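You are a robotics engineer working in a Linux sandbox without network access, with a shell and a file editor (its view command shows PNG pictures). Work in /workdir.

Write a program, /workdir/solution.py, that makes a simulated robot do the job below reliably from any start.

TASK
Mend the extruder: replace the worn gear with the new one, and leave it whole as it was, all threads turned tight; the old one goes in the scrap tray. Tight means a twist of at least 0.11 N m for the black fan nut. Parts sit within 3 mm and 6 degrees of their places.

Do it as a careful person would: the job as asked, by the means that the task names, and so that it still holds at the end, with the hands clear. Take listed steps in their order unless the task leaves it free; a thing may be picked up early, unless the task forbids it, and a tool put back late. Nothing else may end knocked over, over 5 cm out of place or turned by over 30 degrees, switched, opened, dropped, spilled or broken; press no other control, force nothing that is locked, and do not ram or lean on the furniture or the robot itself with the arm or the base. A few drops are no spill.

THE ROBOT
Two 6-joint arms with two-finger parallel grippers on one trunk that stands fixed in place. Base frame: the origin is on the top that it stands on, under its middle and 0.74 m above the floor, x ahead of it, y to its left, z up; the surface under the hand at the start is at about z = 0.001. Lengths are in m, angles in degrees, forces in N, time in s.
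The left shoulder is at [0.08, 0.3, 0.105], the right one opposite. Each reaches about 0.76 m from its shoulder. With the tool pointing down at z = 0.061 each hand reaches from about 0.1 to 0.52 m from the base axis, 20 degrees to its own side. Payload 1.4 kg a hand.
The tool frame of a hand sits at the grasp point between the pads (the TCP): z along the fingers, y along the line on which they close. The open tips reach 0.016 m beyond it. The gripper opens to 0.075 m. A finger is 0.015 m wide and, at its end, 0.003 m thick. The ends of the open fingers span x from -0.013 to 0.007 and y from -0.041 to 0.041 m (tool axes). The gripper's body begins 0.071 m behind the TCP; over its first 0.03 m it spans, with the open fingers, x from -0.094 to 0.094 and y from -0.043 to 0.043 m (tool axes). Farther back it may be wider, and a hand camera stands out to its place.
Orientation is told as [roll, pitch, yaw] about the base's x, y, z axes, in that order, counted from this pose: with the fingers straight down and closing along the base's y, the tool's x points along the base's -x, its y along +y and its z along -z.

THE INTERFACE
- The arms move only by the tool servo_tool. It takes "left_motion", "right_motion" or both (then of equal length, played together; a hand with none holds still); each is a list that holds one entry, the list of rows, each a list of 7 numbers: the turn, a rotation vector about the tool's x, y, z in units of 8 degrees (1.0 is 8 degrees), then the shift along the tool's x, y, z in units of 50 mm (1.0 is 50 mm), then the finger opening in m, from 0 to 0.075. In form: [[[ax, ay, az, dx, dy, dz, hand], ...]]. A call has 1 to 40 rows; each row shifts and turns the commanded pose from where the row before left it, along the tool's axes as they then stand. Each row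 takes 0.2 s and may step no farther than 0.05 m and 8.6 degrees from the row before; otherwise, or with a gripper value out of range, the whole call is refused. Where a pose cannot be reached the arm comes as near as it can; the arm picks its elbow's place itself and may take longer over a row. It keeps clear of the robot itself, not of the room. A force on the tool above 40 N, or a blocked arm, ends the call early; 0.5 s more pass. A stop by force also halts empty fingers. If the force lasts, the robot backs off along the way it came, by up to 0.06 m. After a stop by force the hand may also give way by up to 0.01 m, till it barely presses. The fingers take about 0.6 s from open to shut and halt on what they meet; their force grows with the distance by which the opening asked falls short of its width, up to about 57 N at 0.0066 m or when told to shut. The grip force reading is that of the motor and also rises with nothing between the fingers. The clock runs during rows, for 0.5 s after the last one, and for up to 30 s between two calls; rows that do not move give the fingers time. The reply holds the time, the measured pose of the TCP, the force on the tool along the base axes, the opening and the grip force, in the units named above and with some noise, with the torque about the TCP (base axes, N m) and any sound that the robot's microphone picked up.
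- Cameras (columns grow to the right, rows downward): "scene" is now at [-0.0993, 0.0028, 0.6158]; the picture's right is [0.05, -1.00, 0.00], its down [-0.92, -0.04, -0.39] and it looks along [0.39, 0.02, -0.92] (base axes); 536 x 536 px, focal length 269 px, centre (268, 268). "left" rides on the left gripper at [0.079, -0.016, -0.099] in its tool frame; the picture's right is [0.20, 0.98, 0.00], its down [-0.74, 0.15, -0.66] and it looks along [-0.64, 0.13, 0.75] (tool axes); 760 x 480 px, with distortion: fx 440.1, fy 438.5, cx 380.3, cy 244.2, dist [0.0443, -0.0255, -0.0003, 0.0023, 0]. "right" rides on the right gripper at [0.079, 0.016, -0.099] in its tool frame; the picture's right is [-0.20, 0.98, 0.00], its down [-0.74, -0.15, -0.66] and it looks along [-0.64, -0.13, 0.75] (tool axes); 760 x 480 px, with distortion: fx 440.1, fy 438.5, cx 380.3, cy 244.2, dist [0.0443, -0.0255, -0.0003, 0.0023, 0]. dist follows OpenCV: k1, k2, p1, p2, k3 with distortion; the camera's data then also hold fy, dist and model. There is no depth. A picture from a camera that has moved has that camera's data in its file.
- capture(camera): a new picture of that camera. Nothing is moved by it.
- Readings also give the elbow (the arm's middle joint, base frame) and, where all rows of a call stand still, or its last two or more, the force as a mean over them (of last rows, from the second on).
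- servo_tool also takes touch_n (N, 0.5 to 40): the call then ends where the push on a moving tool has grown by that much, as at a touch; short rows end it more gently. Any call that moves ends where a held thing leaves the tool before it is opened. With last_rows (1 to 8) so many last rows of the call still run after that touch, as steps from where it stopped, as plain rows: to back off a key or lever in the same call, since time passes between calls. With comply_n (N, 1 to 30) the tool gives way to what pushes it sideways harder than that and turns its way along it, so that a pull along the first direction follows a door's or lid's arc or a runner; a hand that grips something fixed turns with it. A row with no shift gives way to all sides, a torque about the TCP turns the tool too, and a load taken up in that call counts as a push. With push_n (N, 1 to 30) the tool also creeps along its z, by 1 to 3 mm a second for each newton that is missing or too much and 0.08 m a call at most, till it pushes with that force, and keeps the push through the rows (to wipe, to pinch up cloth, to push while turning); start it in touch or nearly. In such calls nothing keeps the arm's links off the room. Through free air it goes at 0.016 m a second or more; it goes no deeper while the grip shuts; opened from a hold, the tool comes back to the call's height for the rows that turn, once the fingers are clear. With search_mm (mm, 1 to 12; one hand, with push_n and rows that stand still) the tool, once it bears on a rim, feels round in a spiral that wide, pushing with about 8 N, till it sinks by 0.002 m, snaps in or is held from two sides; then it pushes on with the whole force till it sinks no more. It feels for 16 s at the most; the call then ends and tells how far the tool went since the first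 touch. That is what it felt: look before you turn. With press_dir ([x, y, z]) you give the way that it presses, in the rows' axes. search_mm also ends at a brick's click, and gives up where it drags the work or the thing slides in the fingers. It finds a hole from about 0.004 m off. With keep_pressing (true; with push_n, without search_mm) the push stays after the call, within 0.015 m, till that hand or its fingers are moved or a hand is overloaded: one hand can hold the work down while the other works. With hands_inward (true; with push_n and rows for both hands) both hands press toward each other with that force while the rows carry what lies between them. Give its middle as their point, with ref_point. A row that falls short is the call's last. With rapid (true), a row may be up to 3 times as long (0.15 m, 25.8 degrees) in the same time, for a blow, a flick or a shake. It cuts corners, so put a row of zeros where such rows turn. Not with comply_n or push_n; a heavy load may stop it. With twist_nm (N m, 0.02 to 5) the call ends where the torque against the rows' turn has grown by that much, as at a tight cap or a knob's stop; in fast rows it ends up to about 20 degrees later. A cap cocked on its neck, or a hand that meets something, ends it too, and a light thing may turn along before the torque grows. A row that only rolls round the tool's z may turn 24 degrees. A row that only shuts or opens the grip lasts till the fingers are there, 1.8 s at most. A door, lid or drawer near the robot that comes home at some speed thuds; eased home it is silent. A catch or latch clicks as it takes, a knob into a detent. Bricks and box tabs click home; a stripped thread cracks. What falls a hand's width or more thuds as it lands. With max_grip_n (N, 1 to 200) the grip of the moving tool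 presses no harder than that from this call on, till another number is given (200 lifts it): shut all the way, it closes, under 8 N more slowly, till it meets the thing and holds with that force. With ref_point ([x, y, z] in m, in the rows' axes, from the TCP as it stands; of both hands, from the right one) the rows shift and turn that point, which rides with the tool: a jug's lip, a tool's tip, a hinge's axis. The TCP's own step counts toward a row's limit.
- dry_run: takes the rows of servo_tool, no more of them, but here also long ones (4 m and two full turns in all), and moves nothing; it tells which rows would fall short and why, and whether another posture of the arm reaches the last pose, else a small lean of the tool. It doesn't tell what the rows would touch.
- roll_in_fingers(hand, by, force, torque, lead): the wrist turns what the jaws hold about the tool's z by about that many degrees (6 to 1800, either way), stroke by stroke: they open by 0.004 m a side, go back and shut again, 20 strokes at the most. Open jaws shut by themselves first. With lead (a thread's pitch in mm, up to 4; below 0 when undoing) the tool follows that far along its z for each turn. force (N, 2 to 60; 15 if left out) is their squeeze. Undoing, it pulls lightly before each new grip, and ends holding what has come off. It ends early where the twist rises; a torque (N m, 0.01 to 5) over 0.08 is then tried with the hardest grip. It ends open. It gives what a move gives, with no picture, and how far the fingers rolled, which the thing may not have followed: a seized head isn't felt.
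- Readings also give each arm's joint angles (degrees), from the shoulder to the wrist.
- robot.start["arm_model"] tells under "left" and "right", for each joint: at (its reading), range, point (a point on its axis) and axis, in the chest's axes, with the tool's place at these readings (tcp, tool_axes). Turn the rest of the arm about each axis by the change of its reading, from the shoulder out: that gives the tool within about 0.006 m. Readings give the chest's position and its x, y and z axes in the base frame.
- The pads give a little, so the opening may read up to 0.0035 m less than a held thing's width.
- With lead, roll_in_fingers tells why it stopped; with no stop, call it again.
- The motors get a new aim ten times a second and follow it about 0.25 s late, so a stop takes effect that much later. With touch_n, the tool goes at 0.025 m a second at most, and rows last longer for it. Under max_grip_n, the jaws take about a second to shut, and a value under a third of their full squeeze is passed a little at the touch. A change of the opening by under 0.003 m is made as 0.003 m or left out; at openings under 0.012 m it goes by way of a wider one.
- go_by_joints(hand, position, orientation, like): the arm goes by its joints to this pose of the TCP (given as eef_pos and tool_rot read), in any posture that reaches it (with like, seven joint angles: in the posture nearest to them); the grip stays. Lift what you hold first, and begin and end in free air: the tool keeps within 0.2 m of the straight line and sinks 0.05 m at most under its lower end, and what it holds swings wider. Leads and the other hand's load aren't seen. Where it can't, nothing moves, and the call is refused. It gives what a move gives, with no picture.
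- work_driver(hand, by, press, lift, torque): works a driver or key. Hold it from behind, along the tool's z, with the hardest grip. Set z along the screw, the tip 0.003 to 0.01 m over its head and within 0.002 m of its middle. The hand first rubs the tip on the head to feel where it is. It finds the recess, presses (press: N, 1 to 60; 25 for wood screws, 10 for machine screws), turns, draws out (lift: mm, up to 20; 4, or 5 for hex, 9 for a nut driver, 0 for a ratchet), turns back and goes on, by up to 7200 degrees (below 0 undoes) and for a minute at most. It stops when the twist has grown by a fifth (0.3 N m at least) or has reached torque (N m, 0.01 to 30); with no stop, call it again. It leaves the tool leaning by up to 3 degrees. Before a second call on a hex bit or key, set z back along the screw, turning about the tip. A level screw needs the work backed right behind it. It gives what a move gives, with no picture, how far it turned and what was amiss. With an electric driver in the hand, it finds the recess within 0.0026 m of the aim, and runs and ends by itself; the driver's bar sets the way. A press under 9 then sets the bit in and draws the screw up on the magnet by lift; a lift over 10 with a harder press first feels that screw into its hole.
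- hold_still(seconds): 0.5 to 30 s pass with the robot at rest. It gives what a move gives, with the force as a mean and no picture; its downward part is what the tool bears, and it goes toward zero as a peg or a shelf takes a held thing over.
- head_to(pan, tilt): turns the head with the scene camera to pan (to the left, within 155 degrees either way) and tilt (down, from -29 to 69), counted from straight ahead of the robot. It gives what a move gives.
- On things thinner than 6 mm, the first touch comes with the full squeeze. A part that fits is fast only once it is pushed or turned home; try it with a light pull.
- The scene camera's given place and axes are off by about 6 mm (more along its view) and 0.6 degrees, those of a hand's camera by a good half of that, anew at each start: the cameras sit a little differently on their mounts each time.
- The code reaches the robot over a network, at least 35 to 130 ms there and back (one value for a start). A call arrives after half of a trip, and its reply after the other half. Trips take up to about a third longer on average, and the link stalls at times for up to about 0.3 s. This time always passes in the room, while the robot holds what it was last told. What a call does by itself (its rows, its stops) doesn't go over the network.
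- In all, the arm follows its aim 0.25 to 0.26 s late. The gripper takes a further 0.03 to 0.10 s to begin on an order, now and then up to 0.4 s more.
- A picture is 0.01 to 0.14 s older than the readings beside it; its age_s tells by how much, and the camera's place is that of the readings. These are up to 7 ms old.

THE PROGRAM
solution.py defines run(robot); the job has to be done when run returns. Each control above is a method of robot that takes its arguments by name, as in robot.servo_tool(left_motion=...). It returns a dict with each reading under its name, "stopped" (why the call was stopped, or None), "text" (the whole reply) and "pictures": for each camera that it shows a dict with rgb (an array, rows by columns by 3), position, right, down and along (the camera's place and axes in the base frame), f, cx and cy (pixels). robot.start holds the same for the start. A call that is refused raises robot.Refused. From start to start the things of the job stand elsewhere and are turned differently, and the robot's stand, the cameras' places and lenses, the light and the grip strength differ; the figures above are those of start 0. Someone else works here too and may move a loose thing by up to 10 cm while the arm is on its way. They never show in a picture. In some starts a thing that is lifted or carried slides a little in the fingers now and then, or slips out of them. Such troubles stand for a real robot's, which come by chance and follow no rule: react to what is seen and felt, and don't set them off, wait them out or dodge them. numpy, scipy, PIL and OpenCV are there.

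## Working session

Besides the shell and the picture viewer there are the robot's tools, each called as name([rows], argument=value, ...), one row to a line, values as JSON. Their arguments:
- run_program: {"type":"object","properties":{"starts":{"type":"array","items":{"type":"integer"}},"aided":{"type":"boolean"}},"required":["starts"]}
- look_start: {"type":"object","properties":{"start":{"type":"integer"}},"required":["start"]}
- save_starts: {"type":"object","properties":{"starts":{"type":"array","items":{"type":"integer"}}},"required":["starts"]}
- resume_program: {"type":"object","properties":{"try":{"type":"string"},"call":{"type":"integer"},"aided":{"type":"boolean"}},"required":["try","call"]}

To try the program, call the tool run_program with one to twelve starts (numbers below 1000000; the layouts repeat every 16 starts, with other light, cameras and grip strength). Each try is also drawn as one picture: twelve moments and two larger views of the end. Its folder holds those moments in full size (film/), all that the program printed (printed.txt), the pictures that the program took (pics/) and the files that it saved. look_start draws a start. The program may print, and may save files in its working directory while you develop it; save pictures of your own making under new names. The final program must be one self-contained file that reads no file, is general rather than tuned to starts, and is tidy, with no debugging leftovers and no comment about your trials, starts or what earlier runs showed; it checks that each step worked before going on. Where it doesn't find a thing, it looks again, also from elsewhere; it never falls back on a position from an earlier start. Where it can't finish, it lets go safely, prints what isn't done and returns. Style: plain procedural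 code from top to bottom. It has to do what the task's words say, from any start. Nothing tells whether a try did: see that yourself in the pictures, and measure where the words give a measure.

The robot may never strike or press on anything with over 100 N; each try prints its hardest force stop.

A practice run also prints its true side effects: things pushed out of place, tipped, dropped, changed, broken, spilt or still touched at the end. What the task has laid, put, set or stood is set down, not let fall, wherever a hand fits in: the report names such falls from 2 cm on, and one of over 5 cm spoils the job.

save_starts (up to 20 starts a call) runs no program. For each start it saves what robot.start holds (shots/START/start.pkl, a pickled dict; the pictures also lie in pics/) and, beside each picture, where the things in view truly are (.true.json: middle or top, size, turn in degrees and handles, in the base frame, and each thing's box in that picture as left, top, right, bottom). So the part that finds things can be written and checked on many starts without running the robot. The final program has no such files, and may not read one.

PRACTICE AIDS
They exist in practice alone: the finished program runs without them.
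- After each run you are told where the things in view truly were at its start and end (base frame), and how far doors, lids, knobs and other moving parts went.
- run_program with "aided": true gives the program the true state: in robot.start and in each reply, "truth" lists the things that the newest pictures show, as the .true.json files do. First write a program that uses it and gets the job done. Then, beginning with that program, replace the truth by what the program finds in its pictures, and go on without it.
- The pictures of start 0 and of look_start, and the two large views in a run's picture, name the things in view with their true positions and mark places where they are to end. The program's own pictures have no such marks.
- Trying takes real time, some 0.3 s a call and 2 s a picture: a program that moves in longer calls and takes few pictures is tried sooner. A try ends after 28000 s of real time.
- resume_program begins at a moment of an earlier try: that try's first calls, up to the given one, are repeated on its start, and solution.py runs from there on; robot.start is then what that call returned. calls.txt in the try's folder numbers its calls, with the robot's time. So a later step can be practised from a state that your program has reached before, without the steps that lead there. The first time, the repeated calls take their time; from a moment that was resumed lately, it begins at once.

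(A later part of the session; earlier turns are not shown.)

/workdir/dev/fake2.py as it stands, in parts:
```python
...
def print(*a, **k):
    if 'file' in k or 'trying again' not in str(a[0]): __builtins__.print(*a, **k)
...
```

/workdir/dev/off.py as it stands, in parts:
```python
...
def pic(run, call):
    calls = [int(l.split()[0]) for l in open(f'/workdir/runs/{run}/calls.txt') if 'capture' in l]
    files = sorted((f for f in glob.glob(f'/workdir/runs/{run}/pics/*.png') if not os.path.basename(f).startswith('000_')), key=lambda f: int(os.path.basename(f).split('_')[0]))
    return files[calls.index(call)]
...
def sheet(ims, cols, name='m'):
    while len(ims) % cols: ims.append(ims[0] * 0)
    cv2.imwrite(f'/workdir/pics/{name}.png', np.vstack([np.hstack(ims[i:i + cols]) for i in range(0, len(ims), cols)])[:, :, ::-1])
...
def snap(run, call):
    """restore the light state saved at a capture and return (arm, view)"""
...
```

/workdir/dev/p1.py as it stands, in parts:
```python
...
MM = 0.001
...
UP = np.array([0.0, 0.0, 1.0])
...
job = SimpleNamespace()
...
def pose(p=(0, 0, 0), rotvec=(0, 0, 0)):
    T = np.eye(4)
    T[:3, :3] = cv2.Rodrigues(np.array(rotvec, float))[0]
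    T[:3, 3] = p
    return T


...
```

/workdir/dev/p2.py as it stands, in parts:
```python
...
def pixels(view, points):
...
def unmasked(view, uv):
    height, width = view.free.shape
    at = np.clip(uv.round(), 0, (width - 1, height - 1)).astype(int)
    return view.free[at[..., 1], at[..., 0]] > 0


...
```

```bash
cd /workdir && for s in 77 79 71; do echo "=== $s"; grep -E "MISHAP|DONE|PICK|SPOT (new|worn)|SLIP|truth (new|worn) gear|NOWAY|HOLD NOT|park at|scrap at" runs/015_start$s/log.txt | grep -E "gear|SLIP|scrap" | head -48 | cut -c1-170; done
```

```text
=== 77
[20 38]      truth new gear [ -44.  -151.5    2. ] 114.0 0
[20 38]   SPOT new gear [-32.08  51.42   8.31] tilt 90.0 0.696
[20 38] DONE new gear table
[278 526] SLIP fan [ -0.48  -0.11 127.67]
[347 618] SLIP cover [ 39.94 190.33  15.37]
[371 652] SLIP bearing [ 2.25  1.02 85.38]
[390 681]      truth worn gear [-0.  -0.5 55. ] -90.0 0
[403 696]      truth worn gear [ -0.    0.5 133. ] -88.0 8
[405 702] scrap at [100.01 -39.97   6.05] 0.303
[407 709]      truth worn gear [ 98.  -40.5  23. ] -145.0 1
[413 716]   SPOT worn gear [ 99.49 -40.33   8.93] tilt 0.0 1.173
[413 716]      truth worn gear [ 98.  -41.5   6. ] -145.0 0
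[413 716] DONE worn gear tray
[414 717] PICK new gear table tilt 90.0 hand 129.085 40.0
[417 731]      truth new gear [ -44.  -151.5    2. ] 114.0 0
[417 731] MISHAP the new gear is not where it was
[423 747]      truth new gear [ -44.  -151.5    2. ] 114.0 0
[425 753]      truth new gear [ -44.  -151.5    2. ] 114.0 0
[427 756]      truth new gear [ -44.  -151.5    2. ] 114.0 0
[427 756]   SPOT new gear [111.59 -53.31   0.51] tilt 90.0 0.842
[428 758] PICK new gear tray tilt 90.0 hand 86.108 -24.0
[430 764]   SPOT new gear [ 81.5  -58.8    2.36] tilt 0.0 0.936
[430 764]      truth new gear [ -44.  -151.5    2. ] 114.0 0
[430 764] PICK new gear tray tilt 0.0 hand -75.716 -24.0
[433 776]   SPOT new gear [ 75.61 -68.83   3.55] tilt 0.0 0.85
[433 776]      truth new gear [ -44.  -151.5    2. ] 114.0 0
[433 776] PICK new gear tray tilt 0.0 hand -75.713 -24.0
[435 778]   SPOT new gear [ 76.28 -67.99   4.35] tilt 0.0 0.955
[435 778]      truth new gear [ -44.  -151.5    2. ] 114.0 0
[439 783]   SPOT new gear [ 77.6  -66.22   6.89] tilt 0.0 1.127
[439 783]      truth new gear [ -44.  -151.5    2. ] 114.0 0
[444 787]      truth new gear [ -44.  -151.5    2. ] 114.0 0
[446 793]      truth new gear [ -44.  -151.5    2. ] 114.0 0
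[450 797]      truth new gear [ -44.  -151.5    2. ] 114.0 0
[460 813]      truth new gear [ -44.  -151.5    2. ] 114.0 0
[460 813] DONE new gear seat
[531 912] SLIP heat sink [-72.81 -91.35 146.35]
[632 1072] SLIP far nut [  5.9  -19.1  147.12]
=== 79
[20 42]      truth new gear [-186.  -156.5    0. ] 115.0 0
[20 42]   SPOT new gear [-31.61  -0.11   8.15] tilt 0.0 0.726
[20 42] DONE new gear table
[321 618] SLIP cover [119.22 -49.66  46.69]
[358 677]      truth worn gear [-0.  -0.5 55. ] -91.0 0
[368 691] SLIP worn gear [  1.19  -0.35 102.47]
[372 696] MISHAP the worn gear slipped out of the fingers
[376 700]      truth worn gear [12.   0.5 56. ] -95.0 90
[378 703]      truth worn gear [12.   0.5 56. ] -95.0 90
[380 706]      truth worn gear [12.   0.5 56. ] -95.0 90
[382 712]      truth worn gear [12.   0.5 56. ] -95.0 90
[386 722]      truth worn gear [12.   0.5 56. ] -95.0 90
[390 731]      truth worn gear [12.   0.5 56. ] -95.0 90
[390 731]   SPOT worn gear [-186.05 -159.34    0.19] tilt 0.0 0.936
[391 733] PICK worn gear table tilt 0.0 hand -25.0 -0.0
[393 736]   SPOT worn gear [-187.98 -161.45    0.67] tilt 0.0 1.026
[399 744]   SPOT worn gear [-187.39 -159.77    4.  ] tilt 0.0 1.147
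[407 754] scrap at [  10.01 -172.      6.01] 0.048
[415 764]   SPOT worn gear [  10.11 -171.46    9.08] tilt 0.0 1.159
[415 764] DONE worn gear tray
[416 765] MISHAP the fingers cannot get at the new gear
[420 771]      truth new gear [  10.  -170.5    6. ] -168.0 0
[422 775]      truth new gear [  10.  -170.5    6. ] -168.0 0
[424 778]      truth new gear [  10.  -170.5    6. ] -168.0 0
[426 783]      truth new gear [  10.  -170.5    6. ] -168.0 0
[428 791]      truth new gear [  10.  -170.5    6. ] -168.0 0
[428 791]   SPOT new gear [-13.51 123.3    0.27] tilt 37.933 0.61
[429 793] PICK new gear table tilt 37.933 hand 27.708 -0.0
[431 796]      truth new gear [  10.  -170.5    6. ] -168.0 0
[431 796] MISHAP the new gear is not where it was
[436 804]      truth new gear [  10.  -170.5    6. ] -168.0 0
[438 811]      truth new gear [  10.  -170.5    6. ] -168.0 0
[440 817]      truth new gear [  10.  -170.5    6. ] -168.0 0
[440 817]   SPOT new gear [ -9.45 126.17   0.42] tilt 38.393 0.61
[441 819] PICK new gear table tilt 38.393 hand -119.343 -0.0
[443 828]      truth new gear [  10.  -170.5    6. ] -168.0 0
[443 828] MISHAP the new gear is not where it was
[448 837]      truth new gear [  10.  -170.5    6. ] -168.0 0
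[448 837]   SPOT new gear [-33.79  16.62   7.17] tilt 0.0 0.638
[449 838] MISHAP the fingers cannot get at the new gear
[453 844]      truth new gear [  10.  -170.5    6. ] -168.0 0
[455 848]      truth new gear [  10.  -170.5    6. ] -168.0 0
[457 851]      truth new gear [  10.  -170.5    6. ] -168.0 0
[459 856]      truth new gear [  10.  -170.5    6. ] -168.0 0
[461 864]      truth new gear [  10.  -170.5    6. ] -168.0 0
[463 870]      truth new gear [  10.  -170.5    6. ] -168.0 0
[465 873]      truth new gear [  10.  -170.5    6. ] -168.0 0
[465 873]   SPOT new gear [  26.81 -190.44    0.69] tilt 90.0 0.718
=== 71
[20 39]      truth new gear [-163.  -100.5    0. ] -25.0 0
[22 46]      truth new gear [-163.  -100.5    0. ] -25.0 0
[22 46]   SPOT new gear [-165.31 -104.02    0.98] tilt 0.0 0.893
[22 46] DONE new gear table
[317 609] SLIP cover [ 61.77 180.06  48.29]
[343 645] SLIP bearing [ 2.09  1.22 88.64]
[362 677]      truth worn gear [-0.  -0.5 55. ] -87.0 0
[374 692]      truth worn gear [  1.   -0.5 132. ] -76.0 1
[375 693] MISHAP the worn gear slipped out of the fingers
[379 696]      truth worn gear [ -5.  -37.5  12. ] -67.0 90
[381 699]      truth worn gear [ -5.  -37.5  12. ] -67.0 90
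[383 703]      truth worn gear [ -5.  -37.5  12. ] -67.0 90
[385 708]      truth worn gear [ -5.  -37.5  12. ] -67.0 90
[387 715]      truth worn gear [ -5.  -37.5  12. ] -67.0 90
[387 715]   SPOT worn gear [ -4.64 -37.55   9.69] tilt 90.0 0.861
[388 717] MISHAP the fingers cannot get at the worn gear
[392 722]      truth worn gear [ -5.  -37.5  12. ] -67.0 90
[394 725]      truth worn gear [ -5.  -37.5  12. ] -67.0 90
[398 733]      truth worn gear [ -5.  -37.5  12. ] -67.0 90
[400 740]      truth worn gear [ -5.  -37.5  12. ] -67.0 90
[400 740]   SPOT worn gear [ -4.45 -37.27   9.78] tilt 90.0 0.885
[401 742] MISHAP the fingers cannot get at the worn gear
[405 746]      truth worn gear [ -5.  -37.5  12. ] -67.0 90
[407 750]      truth worn gear [ -5.  -37.5  12. ] -67.0 90
[409 753]      truth worn gear [ -5.  -37.5  12. ] -67.0 90
[411 758]      truth worn gear [ -5.  -37.5  12. ] -67.0 90
[413 765]      truth worn gear [ -5.  -37.5  12. ] -67.0 90
[415 774]      truth worn gear [ -5.  -37.5  12. ] -67.0 90
[417 782]      truth worn gear [ -5.  -37.5  12. ] -67.0 90
[419 789]      truth worn gear [ -5.  -37.5  12. ] -67.0 90
[421 794]      truth worn gear [ -5.  -37.5  12. ] -67.0 90
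[423 799]      truth worn gear [ -5.  -37.5  12. ] -67.0 90
[429 810]      truth worn gear [ -5.  -37.5  12. ] -67.0 90
[431 815]      truth worn gear [ -5.  -37.5  12. ] -67.0 90
[431 815]   SPOT worn gear [-149.65 -104.88    1.33] tilt 79.544 0.672
[432 816] PICK worn gear table tilt 79.544 hand 52.033 -24.0
[434 820]      truth worn gear [ -5.  -37.5  12. ] -67.0 90
[434 820] MISHAP the worn gear is not where it was
[439 833]   SPOT worn gear [-219.95  -20.36    0.46] tilt 0.0 0.974
[440 835] PICK worn gear table tilt 0.0 hand 75.0 0.0
[442 844]   SPOT worn gear [-218.77  -21.91    0.43] tilt 0.0 1.053
[442 844]      truth worn gear [ -5.  -37.5  12. ] -67.0 90
[446 849]   SPOT worn gear [-219.76  -22.19    2.12] tilt 0.0 1.161
[454 859] scrap at [ -88.01 -251.97    6.03] 0.232
[463 870]   SPOT worn gear [ -87.83 -251.15    8.03] tilt 0.0 1.159
[463 870] DONE worn gear tray
[464 871] PICK new gear table tilt 0.0 hand -0.0 -0.0
[466 873]      truth new gear [ -89.  -251.5    6. ] -82.0 0
```

```bash
cd /workdir && ls runs/015_start77 | head -20; ls runs/015_start77/*far* runs/015_start79/*far* | head; cat dev/mont.py | head -30; cat dev/t14.py
```

```text
calls.txt
film
film.png
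fit_0009_001_sight.jpg
fit_0011_002_sight.jpg
fit_0013_003_sight.jpg
fit_0015_004_sight.jpg
fit_0017_005_sight.jpg
fit_0020_006_far.jpg
fit_0023_007_sight.jpg
fit_0023_008_thr.jpg
fit_0124_009_hold.jpg
fit_0126_010_hold.jpg
fit_0132_011_spot.jpg
fit_0135_012_sight.jpg
fit_0135_013_thr.jpg
fit_0238_014_hold.jpg
fit_0240_015_hold.jpg
fit_0246_016_spot.jpg
fit_0249_017_sight.jpg
runs/015_start77/fit_0020_006_far.jpg
runs/015_start77/fit_0356_040_far.jpg
runs/015_start77/fit_0387_048_far.jpg
runs/015_start77/fit_0427_055_far.jpg
runs/015_start77/fit_0540_086_far.jpg
runs/015_start77/fit_0648_115_far.jpg
runs/015_start77/fit_0654_116_far.jpg
runs/015_start77/fit_0676_117_far.jpg
runs/015_start77/fit_0703_118_far.jpg
runs/015_start77/fit_0713_119_far.jpg
import sys
from PIL import Image, ImageDraw
def mont(files, out, cols=2, scale=1.0, crop=None):
    ims=[Image.open(f).convert('RGB') for f in files]
    if crop: ims=[i.crop(crop) for i in ims]
    w=max(i.width for i in ims); h=max(i.height for i in ims)
    w=int(w*scale); h=int(h*scale)
    rows=(len(ims)+cols-1)//cols
    W=Image.new('RGB',(w*cols,h*rows))
    for k,(i,f) in enumerate(zip(ims,files)):
        i=i.resize((int(i.width*scale),int(i.height*scale)),Image.LANCZOS)
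        ImageDraw.Draw(i).text((3,3),f.split('/')[-1],fill=(0,255,0))
        W.paste(i,(w*(k%cols),h*(k//cols)))
    W.save(out)
if __name__=='__main__':
    import argparse
    a=argparse.ArgumentParser(); a.add_argument('files',nargs='+'); a.add_argument('-o',default='/workdir/pics/m.png'); a.add_argument('-c',type=int,default=2); a.add_argument('-s',type=float,default=1.0); a.add_argument('--crop',default=None)
    a=a.parse_args()
    mont(a.files,a.o,a.c,a.s,tuple(map(int,a.crop.split(','))) if a.crop else None)
# spot on the drop pictures: far (search) views and close views
from drops import *
import time, off
off.note = off.draw = lambda *a: None
kinds = sys.argv[1].split(','); want_close = sys.argv[2] == 'close'; ims = []; tally = {}; rng = np.random.default_rng(0); last = None
for run, call, name, close, c, yaw, tilt in sorted(drop_list(), key=lambda d: (d[2].split()[-1], d[0], d[1])):
    if close == want_close and name.split()[-1] in kinds:
        arm, view = snap(run, call); part = named(name); t0 = time.time(); part.place = 'lost'
        true = c + job.extruder[:3, 3]
        if not unmasked(view, pixels(view, true)) or hidden(c[None], apply(inv(job.extruder), view.pose[:3, 3]), extruder_solids(stacked()))[0]: continue
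        point = true * (1, 1, 0) + UP * FLOOR
        if not close: point = apply(view.tool, (-0.07, 0, 0.15)) * (1, 1, 0) + UP * FLOOR
        P = spot(part, view, point, 0.04 if close else 0.13)
        want = min(tilt, 180 - tilt) if part.reversible else tilt
        d = P is not None and np.linalg.norm((apply(P, part.middle) - true)[:2]) / MM
        res = 'none' if P is None else 'PLACE' if d > 16 else 'TILT' if abs(tilt_of(P) - want) > 12 else 'ok'
        tally[res] = tally.get(res, 0) + 1
        if last != (run, name): print(); print(run[9:], name, int(tilt), end=': '); last = run, name
        print(f'{call} {res} {DBG.share:.2f}' + (f' d{d:.0f} t{tilt_of(P):.0f}' if P is not None else '') + ' %.0fs |' % (time.time() - t0), end=' ')
        if res != 'ok':
            im = cv2.resize(zoom(view, part_edges(part, P if P is not None else pose(true - part.middle), view) if P is not None else np.r_[true, [0] * 6][None], 80, 2), (240, 240), interpolation=cv2.INTER_AREA)
            cv2.putText(im, f'{run[9:]} {call} {name} {tilt:.0f} {res}', (2, 12), 0, .4, (0, 255, 0)); ims.append(im)
print('\n', tally)
if ims: sheet(ims, 6, sys.argv[3] if len(sys.argv) > 3 else 'm')
```

```bash
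cd /workdir && python3 dev/mont.py runs/015_start77/fit_0020_006_far.jpg runs/015_start79/fit_0020_006_far.jpg runs/015_start77/fit_0427_055_far.jpg runs/015_start71/fit_0439*far.jpg -c 2 -s 0.55
```

```text
(no output)
```

View /workdir/pics/m.png

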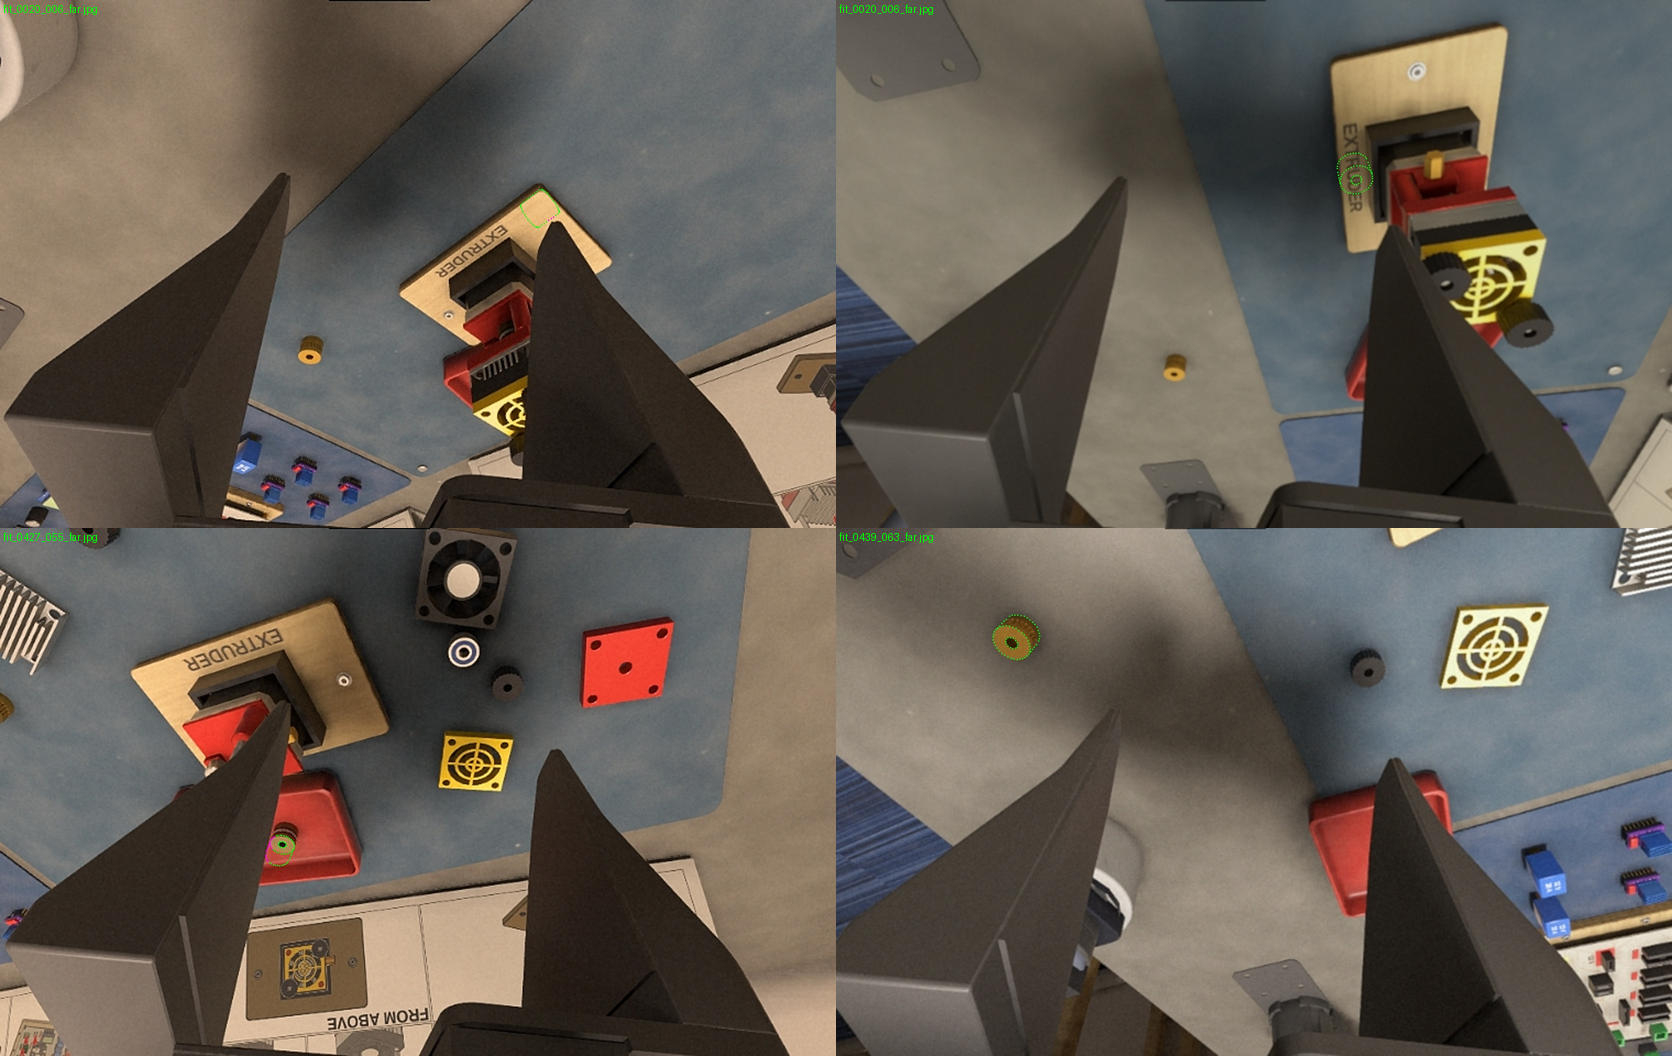

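```bash
cd /workdir/dev && cat > t15.py <<'EOF'
# crops of both gears from run 015 (truth lines following captures)
from off import *
import off, re
off.note = off.draw = lambda *a: None
def gear_list(runs):
    out = []
    for run in runs:
        caps = {int(l.split()[0]) for l in open(f'/workdir/runs/{run}/calls.txt') if 'capture' in l}
        for l in open(f'/workdir/runs/{run}/log.txt'):
            m = re.match(r'\[(\d+) \d+\]\s+truth (new gear|worn gear) \[(.*)\] (\S+) (\S+)', l)
            if m and int(m[1]) in caps: out.append((run, int(m[1]), m[2], np.array(m[3].split(), float) * MM + UP * .007, float(m[4]), float(m[5])))
    return out
if __name__ == '__main__':
    runs = sorted(os.path.basename(d) for d in glob.glob('/workdir/runs/015_*'))
    rows = {'new gear': [], 'worn gear': []}; seen = set()
    for run, call, name, c, yaw, tilt in gear_list(runs):
        key = (run, name, tuple((c[:2] / .03).round()), tilt > 45)
        if key in seen or c[2] > .03: continue
        arm, view = snap(run, call); p = c + job.extruder[:3, 3]
        if not unmasked(view, pixels(view, p)): continue
        seen.add(key); d = np.linalg.norm(view.pose[:3, 3] - p); h = int(440 * .022 / d)
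        u = pixels(view, p).astype(int); im = cv2.copyMakeBorder(view.rgb, h, h, h, h, 0)[u[1]:u[1] + 2 * h, u[0]:u[0] + 2 * h]
        im = cv2.resize(im, (150, 150), interpolation=cv2.INTER_CUBIC); cv2.putText(im, f'{run[9:]} {call} {name[:4]} {d*100:.0f}', (2, 12), 0, .4, (0, 255, 0)); rows[name].append(im)
    print({k: len(v) for k, v in rows.items()})
    sheet(rows['new gear'][:22] + rows['worn gear'][:22], 11)
EOF
python3 t15.py
```

```text
{'new gear': 25, 'worn gear': 11}
```

View /workdir/pics/m.png

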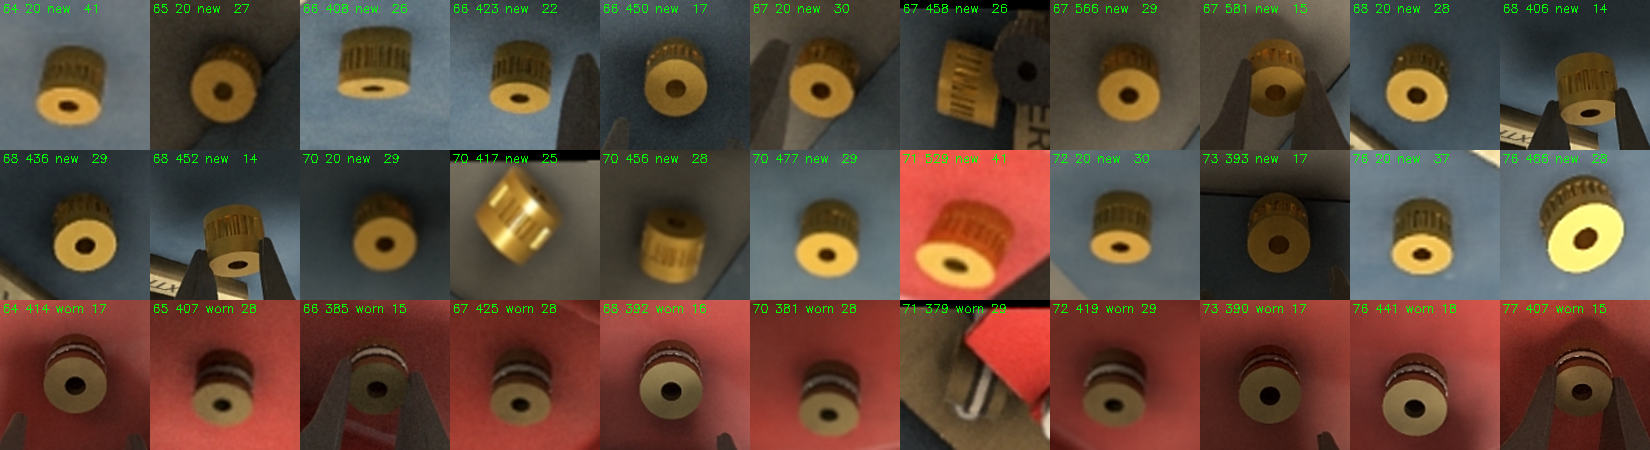

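```bash
cd /workdir && f() { grep -E "MISHAP|DONE|PICK|SPOT|SLIP|NOWAY|HOLD NOT|park at|>>|truth $3" runs/015_start$1/log.txt | awk -v a=$2 '{n=substr($1,2)+0; if (n>=a) print}' | head -$4 | cut -c1-190; }; echo == 67; f 67 255 "cooling" 22;  echo ...; f 67 700 "cooling" 40; echo == 76; f 76 300 "extruder cover" 30; f 76 520 "extruder cover" 24
```

```text
== 67
[263 518] park at [-50. 120.   1.] -14.442 tilt 0.0 hand 25.0 -6.042
[271 529]   SPOT fan guard [-50.63 119.87   1.17] tilt 0.0 1.2
[271 529] DONE fan guard table
[274 535]      truth cooling fan [-0.  -0.5 97. ] -90.0 0
[285 548]      truth cooling fan [ -0.    1.5 133. ] -90.0 0
[285 548] park at [ 30. 170.   1.] -21.831 tilt 0.0 hand -0.0 -5.854
[286 550] SLIP fan [  6.51  17.32 145.67]
[290 556] MISHAP the fan slipped out of the fingers
[294 559]      truth cooling fan [67.  44.5  2. ] 70.0 180
[296 562]      truth cooling fan [67.  44.5  2. ] 70.0 180
[298 566]      truth cooling fan [67.  44.5  2. ] 70.0 180
[300 572]      truth cooling fan [67.  44.5  2. ] 70.0 180
[302 577]      truth cooling fan [67.  44.5  2. ] 70.0 180
[302 577]   SPOT fan [66.61 45.35  1.  ] tilt 180.0 0.844
[302 577] DONE fan table
[316 600] park at [ 30. 170.   1.] -21.905 tilt 0.0 hand 0.0 -6.238
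[324 612]   SPOT heat sink [ 29.69 170.53   0.22] tilt 0.0 1.088
[324 612] DONE heat sink table
[337 633] park at [-160.   40.    1.] -69.45 tilt 0.0 hand -0.0 -5.846
[337 633] SLIP cover [  1.54  -0.05 132.06]
[341 639] MISHAP the cover slipped out of the fingers
[360 662] park at [-160.   40.    1.] -69.409 tilt 0.0 hand 0.0 -6.196
...
[702 1221]   SPOT fan [66.38 41.7   4.67] tilt 180.0 0.881
[702 1221]      truth cooling fan [67.  44.5  2. ] 70.0 180
[705 1226] park at [ 69.97 205.    21.5 ] 90.324 tilt 90.0 hand -75.837 -49.871
[713 1252]      truth cooling fan [ 71.  194.5  18. ] 96.0 90
[713 1252]   SPOT fan [ 71.12 195.03   0.18] tilt 90.0 0.881
[714 1257] PICK fan table tilt 90.0 hand 106.066 48.0
[716 1263]   SPOT fan [ 70.15 193.47  -1.75] tilt 90.0 0.888
[716 1263]      truth cooling fan [ 71.  194.5  18. ] 96.0 90
[722 1272] park at [ 30.04 170.33   2.35] 82.905 tilt 3.764 hand -75.06 -38.0
[731 1296]      truth cooling fan [ 31.  170.5   2. ] 84.0 180
[731 1296]   SPOT fan [ 31.01 171.23   1.35] tilt 180.0 0.881
[732 1301] PICK fan table tilt 180.0 hand 101.695 40.0
[734 1306]   SPOT fan [ 29.53 169.59  -0.96] tilt 180.0 0.924
[734 1306]      truth cooling fan [ 31.  170.5   2. ] 84.0 180
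[738 1312]   SPOT fan [ 30.21 168.84   3.39] tilt 180.0 0.896
[738 1312]      truth cooling fan [ 31.  170.5   2. ] 84.0 180
[741 1317] park at [ 69.97 205.    21.5 ] 0.324 tilt 90.0 hand -75.837 -49.69
[751 1346]      truth cooling fan [ 72.  193.5  18. ] 2.0 90
[751 1346]   SPOT fan [ 71.29 194.19   0.27] tilt 90.0 0.774
[752 1352] PICK fan table tilt 90.0 hand 105.498 48.0
[754 1358]   SPOT fan [ 70.04 192.48  -2.18] tilt 90.0 0.947
[754 1358]      truth cooling fan [ 72.  193.5  18. ] 2.0 90
[759 1366] park at [ 29.88 170.13   1.72] 42.905 tilt 2.014 hand -25.014 -40.0
[767 1386]   SPOT fan [ 31.05 171.53   0.92] tilt 180.0 0.933
[768 1391] PICK fan table tilt 180.0 hand -26.316 -40.0
[770 1394]   SPOT fan [ 31.17 170.79   0.6 ] tilt 180.0 1.015
[776 1402]   SPOT fan [ 29.66 170.08   0.55] tilt 180.0 1.059
[780 1437] park at [ 40.69 194.95  21.5 ] -97.914 tilt 90.0 hand 99.075 49.898
[789 1462]      truth cooling fan [ 41.  189.5  18. ] 84.0 90
[789 1462]   SPOT fan [ 40.66 190.61   1.79] tilt 90.0 0.847
[790 1468] PICK fan table tilt 90.0 hand 98.899 48.0
[792 1473]   SPOT fan [ 40.01 188.77  -1.32] tilt 90.0 0.958
[792 1473]      truth cooling fan [ 41.  189.5  18. ] 84.0 90
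[796 1480] park at [ 29.68 170.13   2.41] -22.095 tilt 3.936 hand -0.0 -38.0
[805 1501]      truth cooling fan [ 32.  169.5   2. ] 158.0 180
[805 1501]   SPOT fan [ 30.54 170.82   0.43] tilt 180.0 0.919
[806 1506] PICK fan table tilt 180.0 hand 85.772 40.0
[808 1512]   SPOT fan [ 29.44 169.49  -1.07] tilt 180.0 0.843
[808 1512]      truth cooling fan [ 32.  169.5   2. ] 158.0 180
[814 1519]   SPOT fan [ 30.56 169.18   3.44] tilt 180.0 0.852
== 76
[303 592] park at [ 30. 190.   1.] -20.198 tilt 0.0 hand 0.0 -7.597
[311 604]   SPOT heat sink [ 30.09 189.85  -0.92] tilt 0.0 1.109
[311 604] DONE heat sink table
[314 611]      truth extruder cover [-0.  -0.5 78. ] -90.0 0
[326 627]      truth extruder cover [ -0.   -0.5 131. ] -90.0 0
[326 627] park at [-170.   70.    1.] -69.33 tilt 0.0 hand -0.0 -11.982
[327 628] SLIP cover [ -1.67   1.51 147.04]
[331 634] MISHAP the cover slipped out of the fingers
[335 637]      truth extruder cover [ -3.   -1.5 119. ] -95.0 18
[337 641]      truth extruder cover [ -3.   -1.5 119. ] -95.0 18
[339 644]      truth extruder cover [ -3.   -1.5 119. ] -95.0 18
[341 650]      truth extruder cover [ -3.   -1.5 119. ] -95.0 18
[343 657]      truth extruder cover [ -3.   -1.5 119. ] -95.0 18
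[345 664]      truth extruder cover [ -3.   -1.5 119. ] -95.0 18
[347 670]      truth extruder cover [ -3.   -1.5 119. ] -95.0 18
[349 675]      truth extruder cover [ -3.   -1.5 119. ] -95.0 18
[351 680]      truth extruder cover [ -3.   -1.5 119. ] -95.0 18
[351 680]   SPOT cover [  2.29  -3.92 104.46] tilt 18.799 0.81
[352 689] PICK cover astray tilt 18.799 hand 44.457 -12.0
[354 692]   SPOT cover [ -0.03  -1.53 109.06] tilt 17.986 0.884
[354 692]      truth extruder cover [ -3.   -1.5 119. ] -95.0 18
[359 701] MISHAP the fingers missed the cover
[362 705] PICK cover astray tilt 17.986 hand 45.531 -34.0
[364 707]      truth extruder cover [-0.  -0.5 78. ] -91.0 0
[364 707] MISHAP the cover is not where it was
[368 710]      truth extruder cover [-0.  -0.5 78. ] -91.0 0
[371 714]      truth extruder cover [-0.  -0.5 78. ] -91.0 0
[383 730]      truth extruder cover [  1.   -0.5 133. ] -91.0 1
[383 730] park at [-170.   70.    1.] -70.459 tilt 0.0 hand -0.0 -12.062
[385 736]      truth extruder cover [-169.    74.5   24. ] -160.0 1
[540 961] DONE bearing seat
[541 962] PICK cover table tilt 0.0 hand -0.732 -12.0
[543 967] MISHAP the cover is not where it was
[548 979]      truth extruder cover [-231.   136.5    0. ] -161.0 0
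[548 979]   SPOT cover [-229.86  137.41    2.05] tilt 0.0 1.0
[549 984] PICK cover table tilt 0.0 hand 100.313 0.0
[550 984]    >> left hand out of reach, approached as far as the arm can: row 36 (row 36: the arm would meet the robot's body; short by 0.011 m and 0.0 degrees)
[551 992]    >> left hand out of reach, approached as far as the arm can: row 1 (row 1: the arm would meet the robot's body; short by 0.008 m and 0.0 degrees)
[552 993]    >> left hand out of reach, approached as far as the arm can: row 1 (row 1: the arm would meet the robot's body; short by 0.007 m and 0.0 degrees)
[552 994] MISHAP the hand did not get to where it should
[555 998] PICK cover table tilt 0.0 hand -79.687 -0.0
[555 998] NOWAY [0.08 0.15 0.09] 18 0 [0.08 0.15 0.04] -162 0
[555 998] MISHAP the hand did not get to where it should
[558 1011] PICK cover table tilt 0.0 hand 101.884 -18.0
[559 1011]    >> left hand out of reach, approached as far as the arm can: row 6 (row 6: the arm would meet the robot's body; short by 0.009 m and 0.0 degrees)
[560 1013]    >> left hand out of reach, approached as far as the arm can: row 1 (row 1: the arm would meet the robot's body; short by 0.007 m and 0.0 degrees)
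[561 1014]    >> left hand out of reach, approached as far as the arm can: row 1 (row 1: the arm would meet the robot's body; short by 0.007 m and 0.0 degrees)
[561 1015] MISHAP the hand did not get to where it should
[564 1019] PICK cover table tilt 0.0 hand -81.274 -18.0
[564 1019] NOWAY [0.08 0.15 0.09] 18 -16 [0.08 0.15 0.04] -162 -18
[564 1019] MISHAP the hand did not get to where it should
[567 1032] PICK cover table tilt 0.0 hand 100.313 0.0
[568 1032]    >> left hand out of reach, approached as far as the arm can: row 4 (row 4: the arm would meet the robot's body; short by 0.016 m and 5.0 degrees)
[569 1033]    >> left hand out of reach, approached as far as the arm can: row 1 (row 1: the arm would meet the robot's body; short by 0.008 m and 2.0 degrees)
```

```bash
cd /workdir && cat > dev/moved.py <<'EOF'
import re, glob, sys, numpy as np
for d in sorted(glob.glob('/workdir/runs/%s_*' % sys.argv[1])):
    last = {}; pend = {}
    for l in open(d + '/log.txt'):
        m = re.match(r'\[(\d+) \d+\]\s+SPOT (.*) \[(.*)\] tilt (\S+) (\S+)', l)
        if m:
            p = np.array(m[3].split(), float)
            if m[2] in pend:
                c, q = pend.pop(m[2]); print(d[-11:], c, m[2], q[0].round(), 'tilt', q[1], 'share', q[2], '->', m[1], p.round(), 'tilt', m[4], m[5], 'moved', np.linalg.norm((p - q[0])[:2]).round())
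            last[m[2]] = (p, m[4], m[5])
        m = re.match(r'\[(\d+) \d+\] MISHAP the (.*) is not where it was', l)
        if m and m[2] in last: pend[m[2]] = (m[1], last[m[2]])
EOF
python3 dev/moved.py 015 | grep -v -E "start(71|79)"; python3 dev/moved.py 013
```

```text
015_start64 596 fan guard [-50. 120.   3.] tilt 0.0 share 1.178 -> 601 [-36. 188.   3.] tilt 0.0 0.937 moved 70.0
015_start65 778 near nut [ 39. 120.   1.] tilt 0.0 share 0.988 -> 783 [120. 152.   1.] tilt 0.0 0.971 moved 87.0
015_start66 423 new gear [ 78. -24.   0.] tilt 0.0 share 0.949 -> 428 [ 67. -94.  -0.] tilt 0.0 0.975 moved 70.0
015_start66 765 far nut [  3. -53.   9.] tilt 90.0 share 0.657 -> 772 [  6. -59.   9.] tilt 90.0 0.7 moved 7.0
015_start67 471 new gear [-53. -12.   1.] tilt 90.0 share 0.716 -> 478 [  -4. -199.    1.] tilt 90.0 0.692 moved 194.0
015_start67 481 new gear [  -4. -199.    1.] tilt 90.0 share 0.692 -> 490 [  -2. -198.    1.] tilt 90.0 0.718 moved 3.0
015_start67 493 new gear [  -2. -198.    1.] tilt 90.0 share 0.718 -> 518 [ 32. -22.   8.] tilt 90.0 0.634 moved 180.0
015_start68 901 near nut [-25.  10. 111.] tilt 90.0 share 0.856 -> 921 [ -7.   7. 113.] tilt 90.0 0.887 moved 19.0
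015_start68 941 near nut [-100.  -48.    1.] tilt 90.0 share 0.833 -> 946 [-101.  -48.    1.] tilt 90.0 0.861 moved 1.0
015_start70 432 new gear [-152.   10.   -0.] tilt 90.0 share 1.0 -> 437 [-149.   12.    0.] tilt 90.0 0.963 moved 4.0
015_start76 364 cover [ -0.  -2. 109.] tilt 17.986 share 0.884 -> 391 [-169.   69.    2.] tilt 0.0 1.164 moved 183.0
015_start76 543 cover [-169.   69.    2.] tilt 0.0 share 1.164 -> 548 [-230.  137.    2.] tilt 0.0 1.0 moved 91.0
015_start77 417 new gear [-32.  51.   8.] tilt 90.0 share 0.696 -> 427 [112. -53.   1.] tilt 90.0 0.842 moved 178.0
015_start77 764 far nut [ 119. -113.    1.] tilt 90.0 share 0.609 -> 793 [ 39. 140.   1.] tilt 90.0 0.662 moved 265.0
015_start77 796 far nut [ 39. 140.   1.] tilt 90.0 share 0.662 -> 803 [106. 247.   0.] tilt 90.0 0.603 moved 126.0
015_start77 806 far nut [106. 247.   0.] tilt 90.0 share 0.603 -> 831 [ 39. 138.   1.] tilt 90.0 0.676 moved 128.0
015_start77 834 far nut [ 39. 138.   1.] tilt 90.0 share 0.676 -> 858 [105. 248.   1.] tilt 90.0 0.613 moved 128.0
015_start77 861 far nut [105. 248.   1.] tilt 90.0 share 0.613 -> 896 [-273.  -99.    1.] tilt 90.0 0.672 moved 513.0
```

```bash
cd /workdir && f() { grep -E "MISHAP|DONE|PICK|SPOT|SLIP|NOWAY|HOLD NOT|park at|level|>>|truth $3" runs/015_start$1/log.txt | awk -v a=$2 '{n=substr($1,2)+0; if (n>=a) print}' | head -$4 | cut -c1-170; }; echo == 66; f 66 640 "black" 30; echo == 67; f 67 440 "new" 50
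```

```text
== 66
[640 1139] PICK far nut table tilt 0.0 hand 76.238 -40.0
[642 1144]   SPOT far nut [ -6.99 -55.33  12.05] tilt 0.0 0.966
[642 1144]      truth black fan nut [ -9.  -54.5  11. ] 147.0 0
[642 1144]      truth black fan nut [ 31.  131.5   2. ] -12.0 0
[648 1152] level 26.583 believed 12.047
[648 1152] MISHAP the fingers did not get round the far nut
[651 1156] PICK far nut table tilt 0.0 hand 101.03 -32.0
[653 1158]   SPOT far nut [ -9.23 -54.9   12.45] tilt 0.0 1.009
[653 1158]      truth black fan nut [ -9.  -54.5  11. ] 147.0 0
[658 1165] level 31.344 believed 12.452
[658 1165] MISHAP the fingers did not get round the far nut
[661 1169] PICK far nut table tilt 0.0 hand 50.994 -40.0
[663 1172]   SPOT far nut [-10.34 -56.55  12.89] tilt 0.0 0.937
[663 1172]      truth black fan nut [ -9.  -54.5  11. ] 147.0 0
[663 1172]      truth black fan nut [ 31.  131.5   2. ] -12.0 0
[668 1179] level 28.257 believed 12.889
[668 1179] MISHAP the fingers did not get round the far nut
[671 1183] PICK far nut table tilt 0.0 hand 50.625 -24.0
[673 1185]   SPOT far nut [-10.85 -56.33  12.62] tilt 0.0 0.994
[673 1185]      truth black fan nut [ -9.  -54.5  11. ] 147.0 0
[673 1185]      truth black fan nut [ 31.  131.5   2. ] -12.0 0
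[680 1194] level 24.673 believed 12.623
[680 1194] MISHAP the fingers did not get round the far nut
[683 1198] PICK far nut table tilt 0.0 hand 75.784 -24.0
[687 1202]   SPOT far nut [-10.71 -54.9   12.66] tilt 0.0 1.037
[687 1202]      truth black fan nut [ -9.  -54.5  11. ] 146.0 0
[687 1202]      truth black fan nut [ 31.  131.5   2. ] -12.0 0
[691 1207]    >> stops so far: 1, the hardest at 46 N | stopped in row 2 (left hand): the force on the tool passed its limit at 46 N (the readings are from after the stop
[692 1208]    >> stops so far: 1, the hardest at 46 N
[692 1209] level 40.898 believed 12.661
== 67
[441 776]      truth new gear [  1.   -0.5 129. ] -167.0 9
[444 780] SLIP new gear [  0.15  -1.43 117.25]
[448 784] MISHAP the new gear slipped out of the fingers
[452 788]      truth new gear [-51.  -13.5   3. ] 83.0 90
[454 790]      truth new gear [-51.  -13.5   3. ] 83.0 90
[456 794]      truth new gear [-51.  -13.5   3. ] 83.0 90
[458 799]      truth new gear [-51.  -13.5   3. ] 83.0 90
[460 808]      truth new gear [-51.  -13.5   3. ] 83.0 90
[462 812]      truth new gear [-51.  -13.5   3. ] 83.0 90
[462 812]   SPOT new gear [-52.24 -13.08   0.16] tilt 90.0 0.82
[463 814] PICK new gear table tilt 90.0 hand -127.922 34.0
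[465 823]   SPOT new gear [-53.27 -11.63   0.67] tilt 90.0 0.716
[465 823]      truth new gear [-51.  -13.5   3. ] 83.0 90
[470 830] level 7.092 believed 0.669
[471 830]      truth new gear [-51.  -13.5   3. ] 82.0 90
[471 830] MISHAP the new gear is not where it was
[476 844]      truth new gear [-51.  -13.5   3. ] 82.0 90
[478 846]      truth new gear [-51.  -13.5   3. ] 82.0 90
[478 846]   SPOT new gear [  -4.08 -199.3     0.67] tilt 90.0 0.692
[479 848] PICK new gear tray tilt 90.0 hand 4.273 -34.0
[481 851]      truth new gear [-51.  -13.5   3. ] 82.0 90
[481 851] MISHAP the new gear is not where it was
[486 859]      truth new gear [-51.  -13.5   3. ] 82.0 90
[488 861]      truth new gear [-51.  -13.5   3. ] 82.0 90
[490 863]      truth new gear [-51.  -13.5   3. ] 82.0 90
[490 863]   SPOT new gear [  -1.66 -198.05    1.04] tilt 90.0 0.718
[491 865] PICK new gear tray tilt 90.0 hand 14.657 -48.0
[493 869]      truth new gear [-51.  -13.5   3. ] 82.0 90
[493 869] MISHAP the new gear is not where it was
[498 878]      truth new gear [-51.  -13.5   3. ] 82.0 90
[500 879]      truth new gear [-51.  -13.5   3. ] 82.0 90
[502 882]      truth new gear [-51.  -13.5   3. ] 82.0 90
[504 885]      truth new gear [-51.  -13.5   3. ] 82.0 90
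[506 889]      truth new gear [-51.  -13.5   3. ] 82.0 90
[508 893]      truth new gear [-51.  -13.5   3. ] 82.0 90
[510 898]      truth new gear [-51.  -13.5   3. ] 82.0 90
[512 903]      truth new gear [-51.  -13.5   3. ] 82.0 90
[514 907]      truth new gear [-51.  -13.5   3. ] 82.0 90
[516 914]      truth new gear [-51.  -13.5   3. ] 82.0 90
[518 919]      truth new gear [-51.  -13.5   3. ] 82.0 90
[518 919]   SPOT new gear [ 32.37 -21.56   8.18] tilt 90.0 0.634
[519 920] MISHAP the fingers cannot get at the new gear
[524 929]      truth new gear [-51.  -13.5   3. ] 82.0 90
[526 936]      truth new gear [-51.  -13.5   3. ] 82.0 90
[528 941]      truth new gear [-51.  -13.5   3. ] 82.0 90
[528 941]   SPOT new gear [-51.79 -12.71   0.38] tilt 90.0 0.7
[529 942] PICK new gear table tilt 90.0 hand -128.087 34.0
[531 952]   SPOT new gear [-29.6    9.83   0.3 ] tilt 90.0 0.624
[531 952]      truth new gear [-51.  -13.5   3. ] 82.0 90
[531 952] MISHAP the fingers cannot get at the new gear
```

```bash
cd /workdir && grep -E "^\[(713|716|717|718|719|720|721|722) " runs/015_start67/log.txt | cut -c1-200; cd dev; python3 -c "
from off import *
print(pic('015_start79',376), pic('015_start79',378), pic('015_start79', 380))" > /tmp/p; cd ..; python3 dev/mont.py runs/015_start67/fit_0713*.jpg runs/015_start67/fit_0716*.jpg $(cat /tmp/p | cut -d' ' -f1,2) -c 2 -s 0.6
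```

```text
[713 1252]      truth cooling fan [ 71.  194.5  18. ] 96.0 90
[713 1252]    spot fan [ 71.12 195.03   0.18] -87.716 tilt 90.0 0.881 False True True
[713 1252]    spot fan [ 70.18 195.24   1.85] -88.129 tilt 90.0 0.857 False True True
[713 1252]    spot fan [ 71.06 195.04   0.27] -87.721 tilt 90.0 0.881 False True True
[713 1252]    spot fan [ 69.89 195.32   2.39] -88.298 tilt 90.0 0.75 False True True
[713 1252]   SPOT fan [ 71.12 195.03   0.18] tilt 90.0 0.881
[716 1263]    spot fan [ 70.16 193.48  -1.71] -87.49 tilt 90.0 0.864 False True False
[716 1263]    spot fan [ 70.15 193.47  -1.75] -87.508 tilt 90.0 0.888 False True False
[716 1263]    spot fan [ 70.29 193.58  -1.52] -87.696 tilt 90.0 0.83 False True False
[716 1263]   SPOT fan [ 70.15 193.47  -1.75] tilt 90.0 0.888
[716 1263]      truth cooling fan [ 71.  194.5  18. ] 96.0 90
[720 1270] lower 1.6 tip [ 70.91 190.5   29.73] yaw 91.8 F [-0.1  0.3  0.7] Mz -0.01 g 0.059 0.1 
[720 1270] round fan tip [ 70.91 190.5   29.73] yaw 91.8 F [-0.1  0.3  0.7] Mz -0.01 g 0.059 0.1 
[722 1272] park at [ 30.04 170.33   2.35] 82.905 tilt 3.764 hand -75.06 -38.0
```

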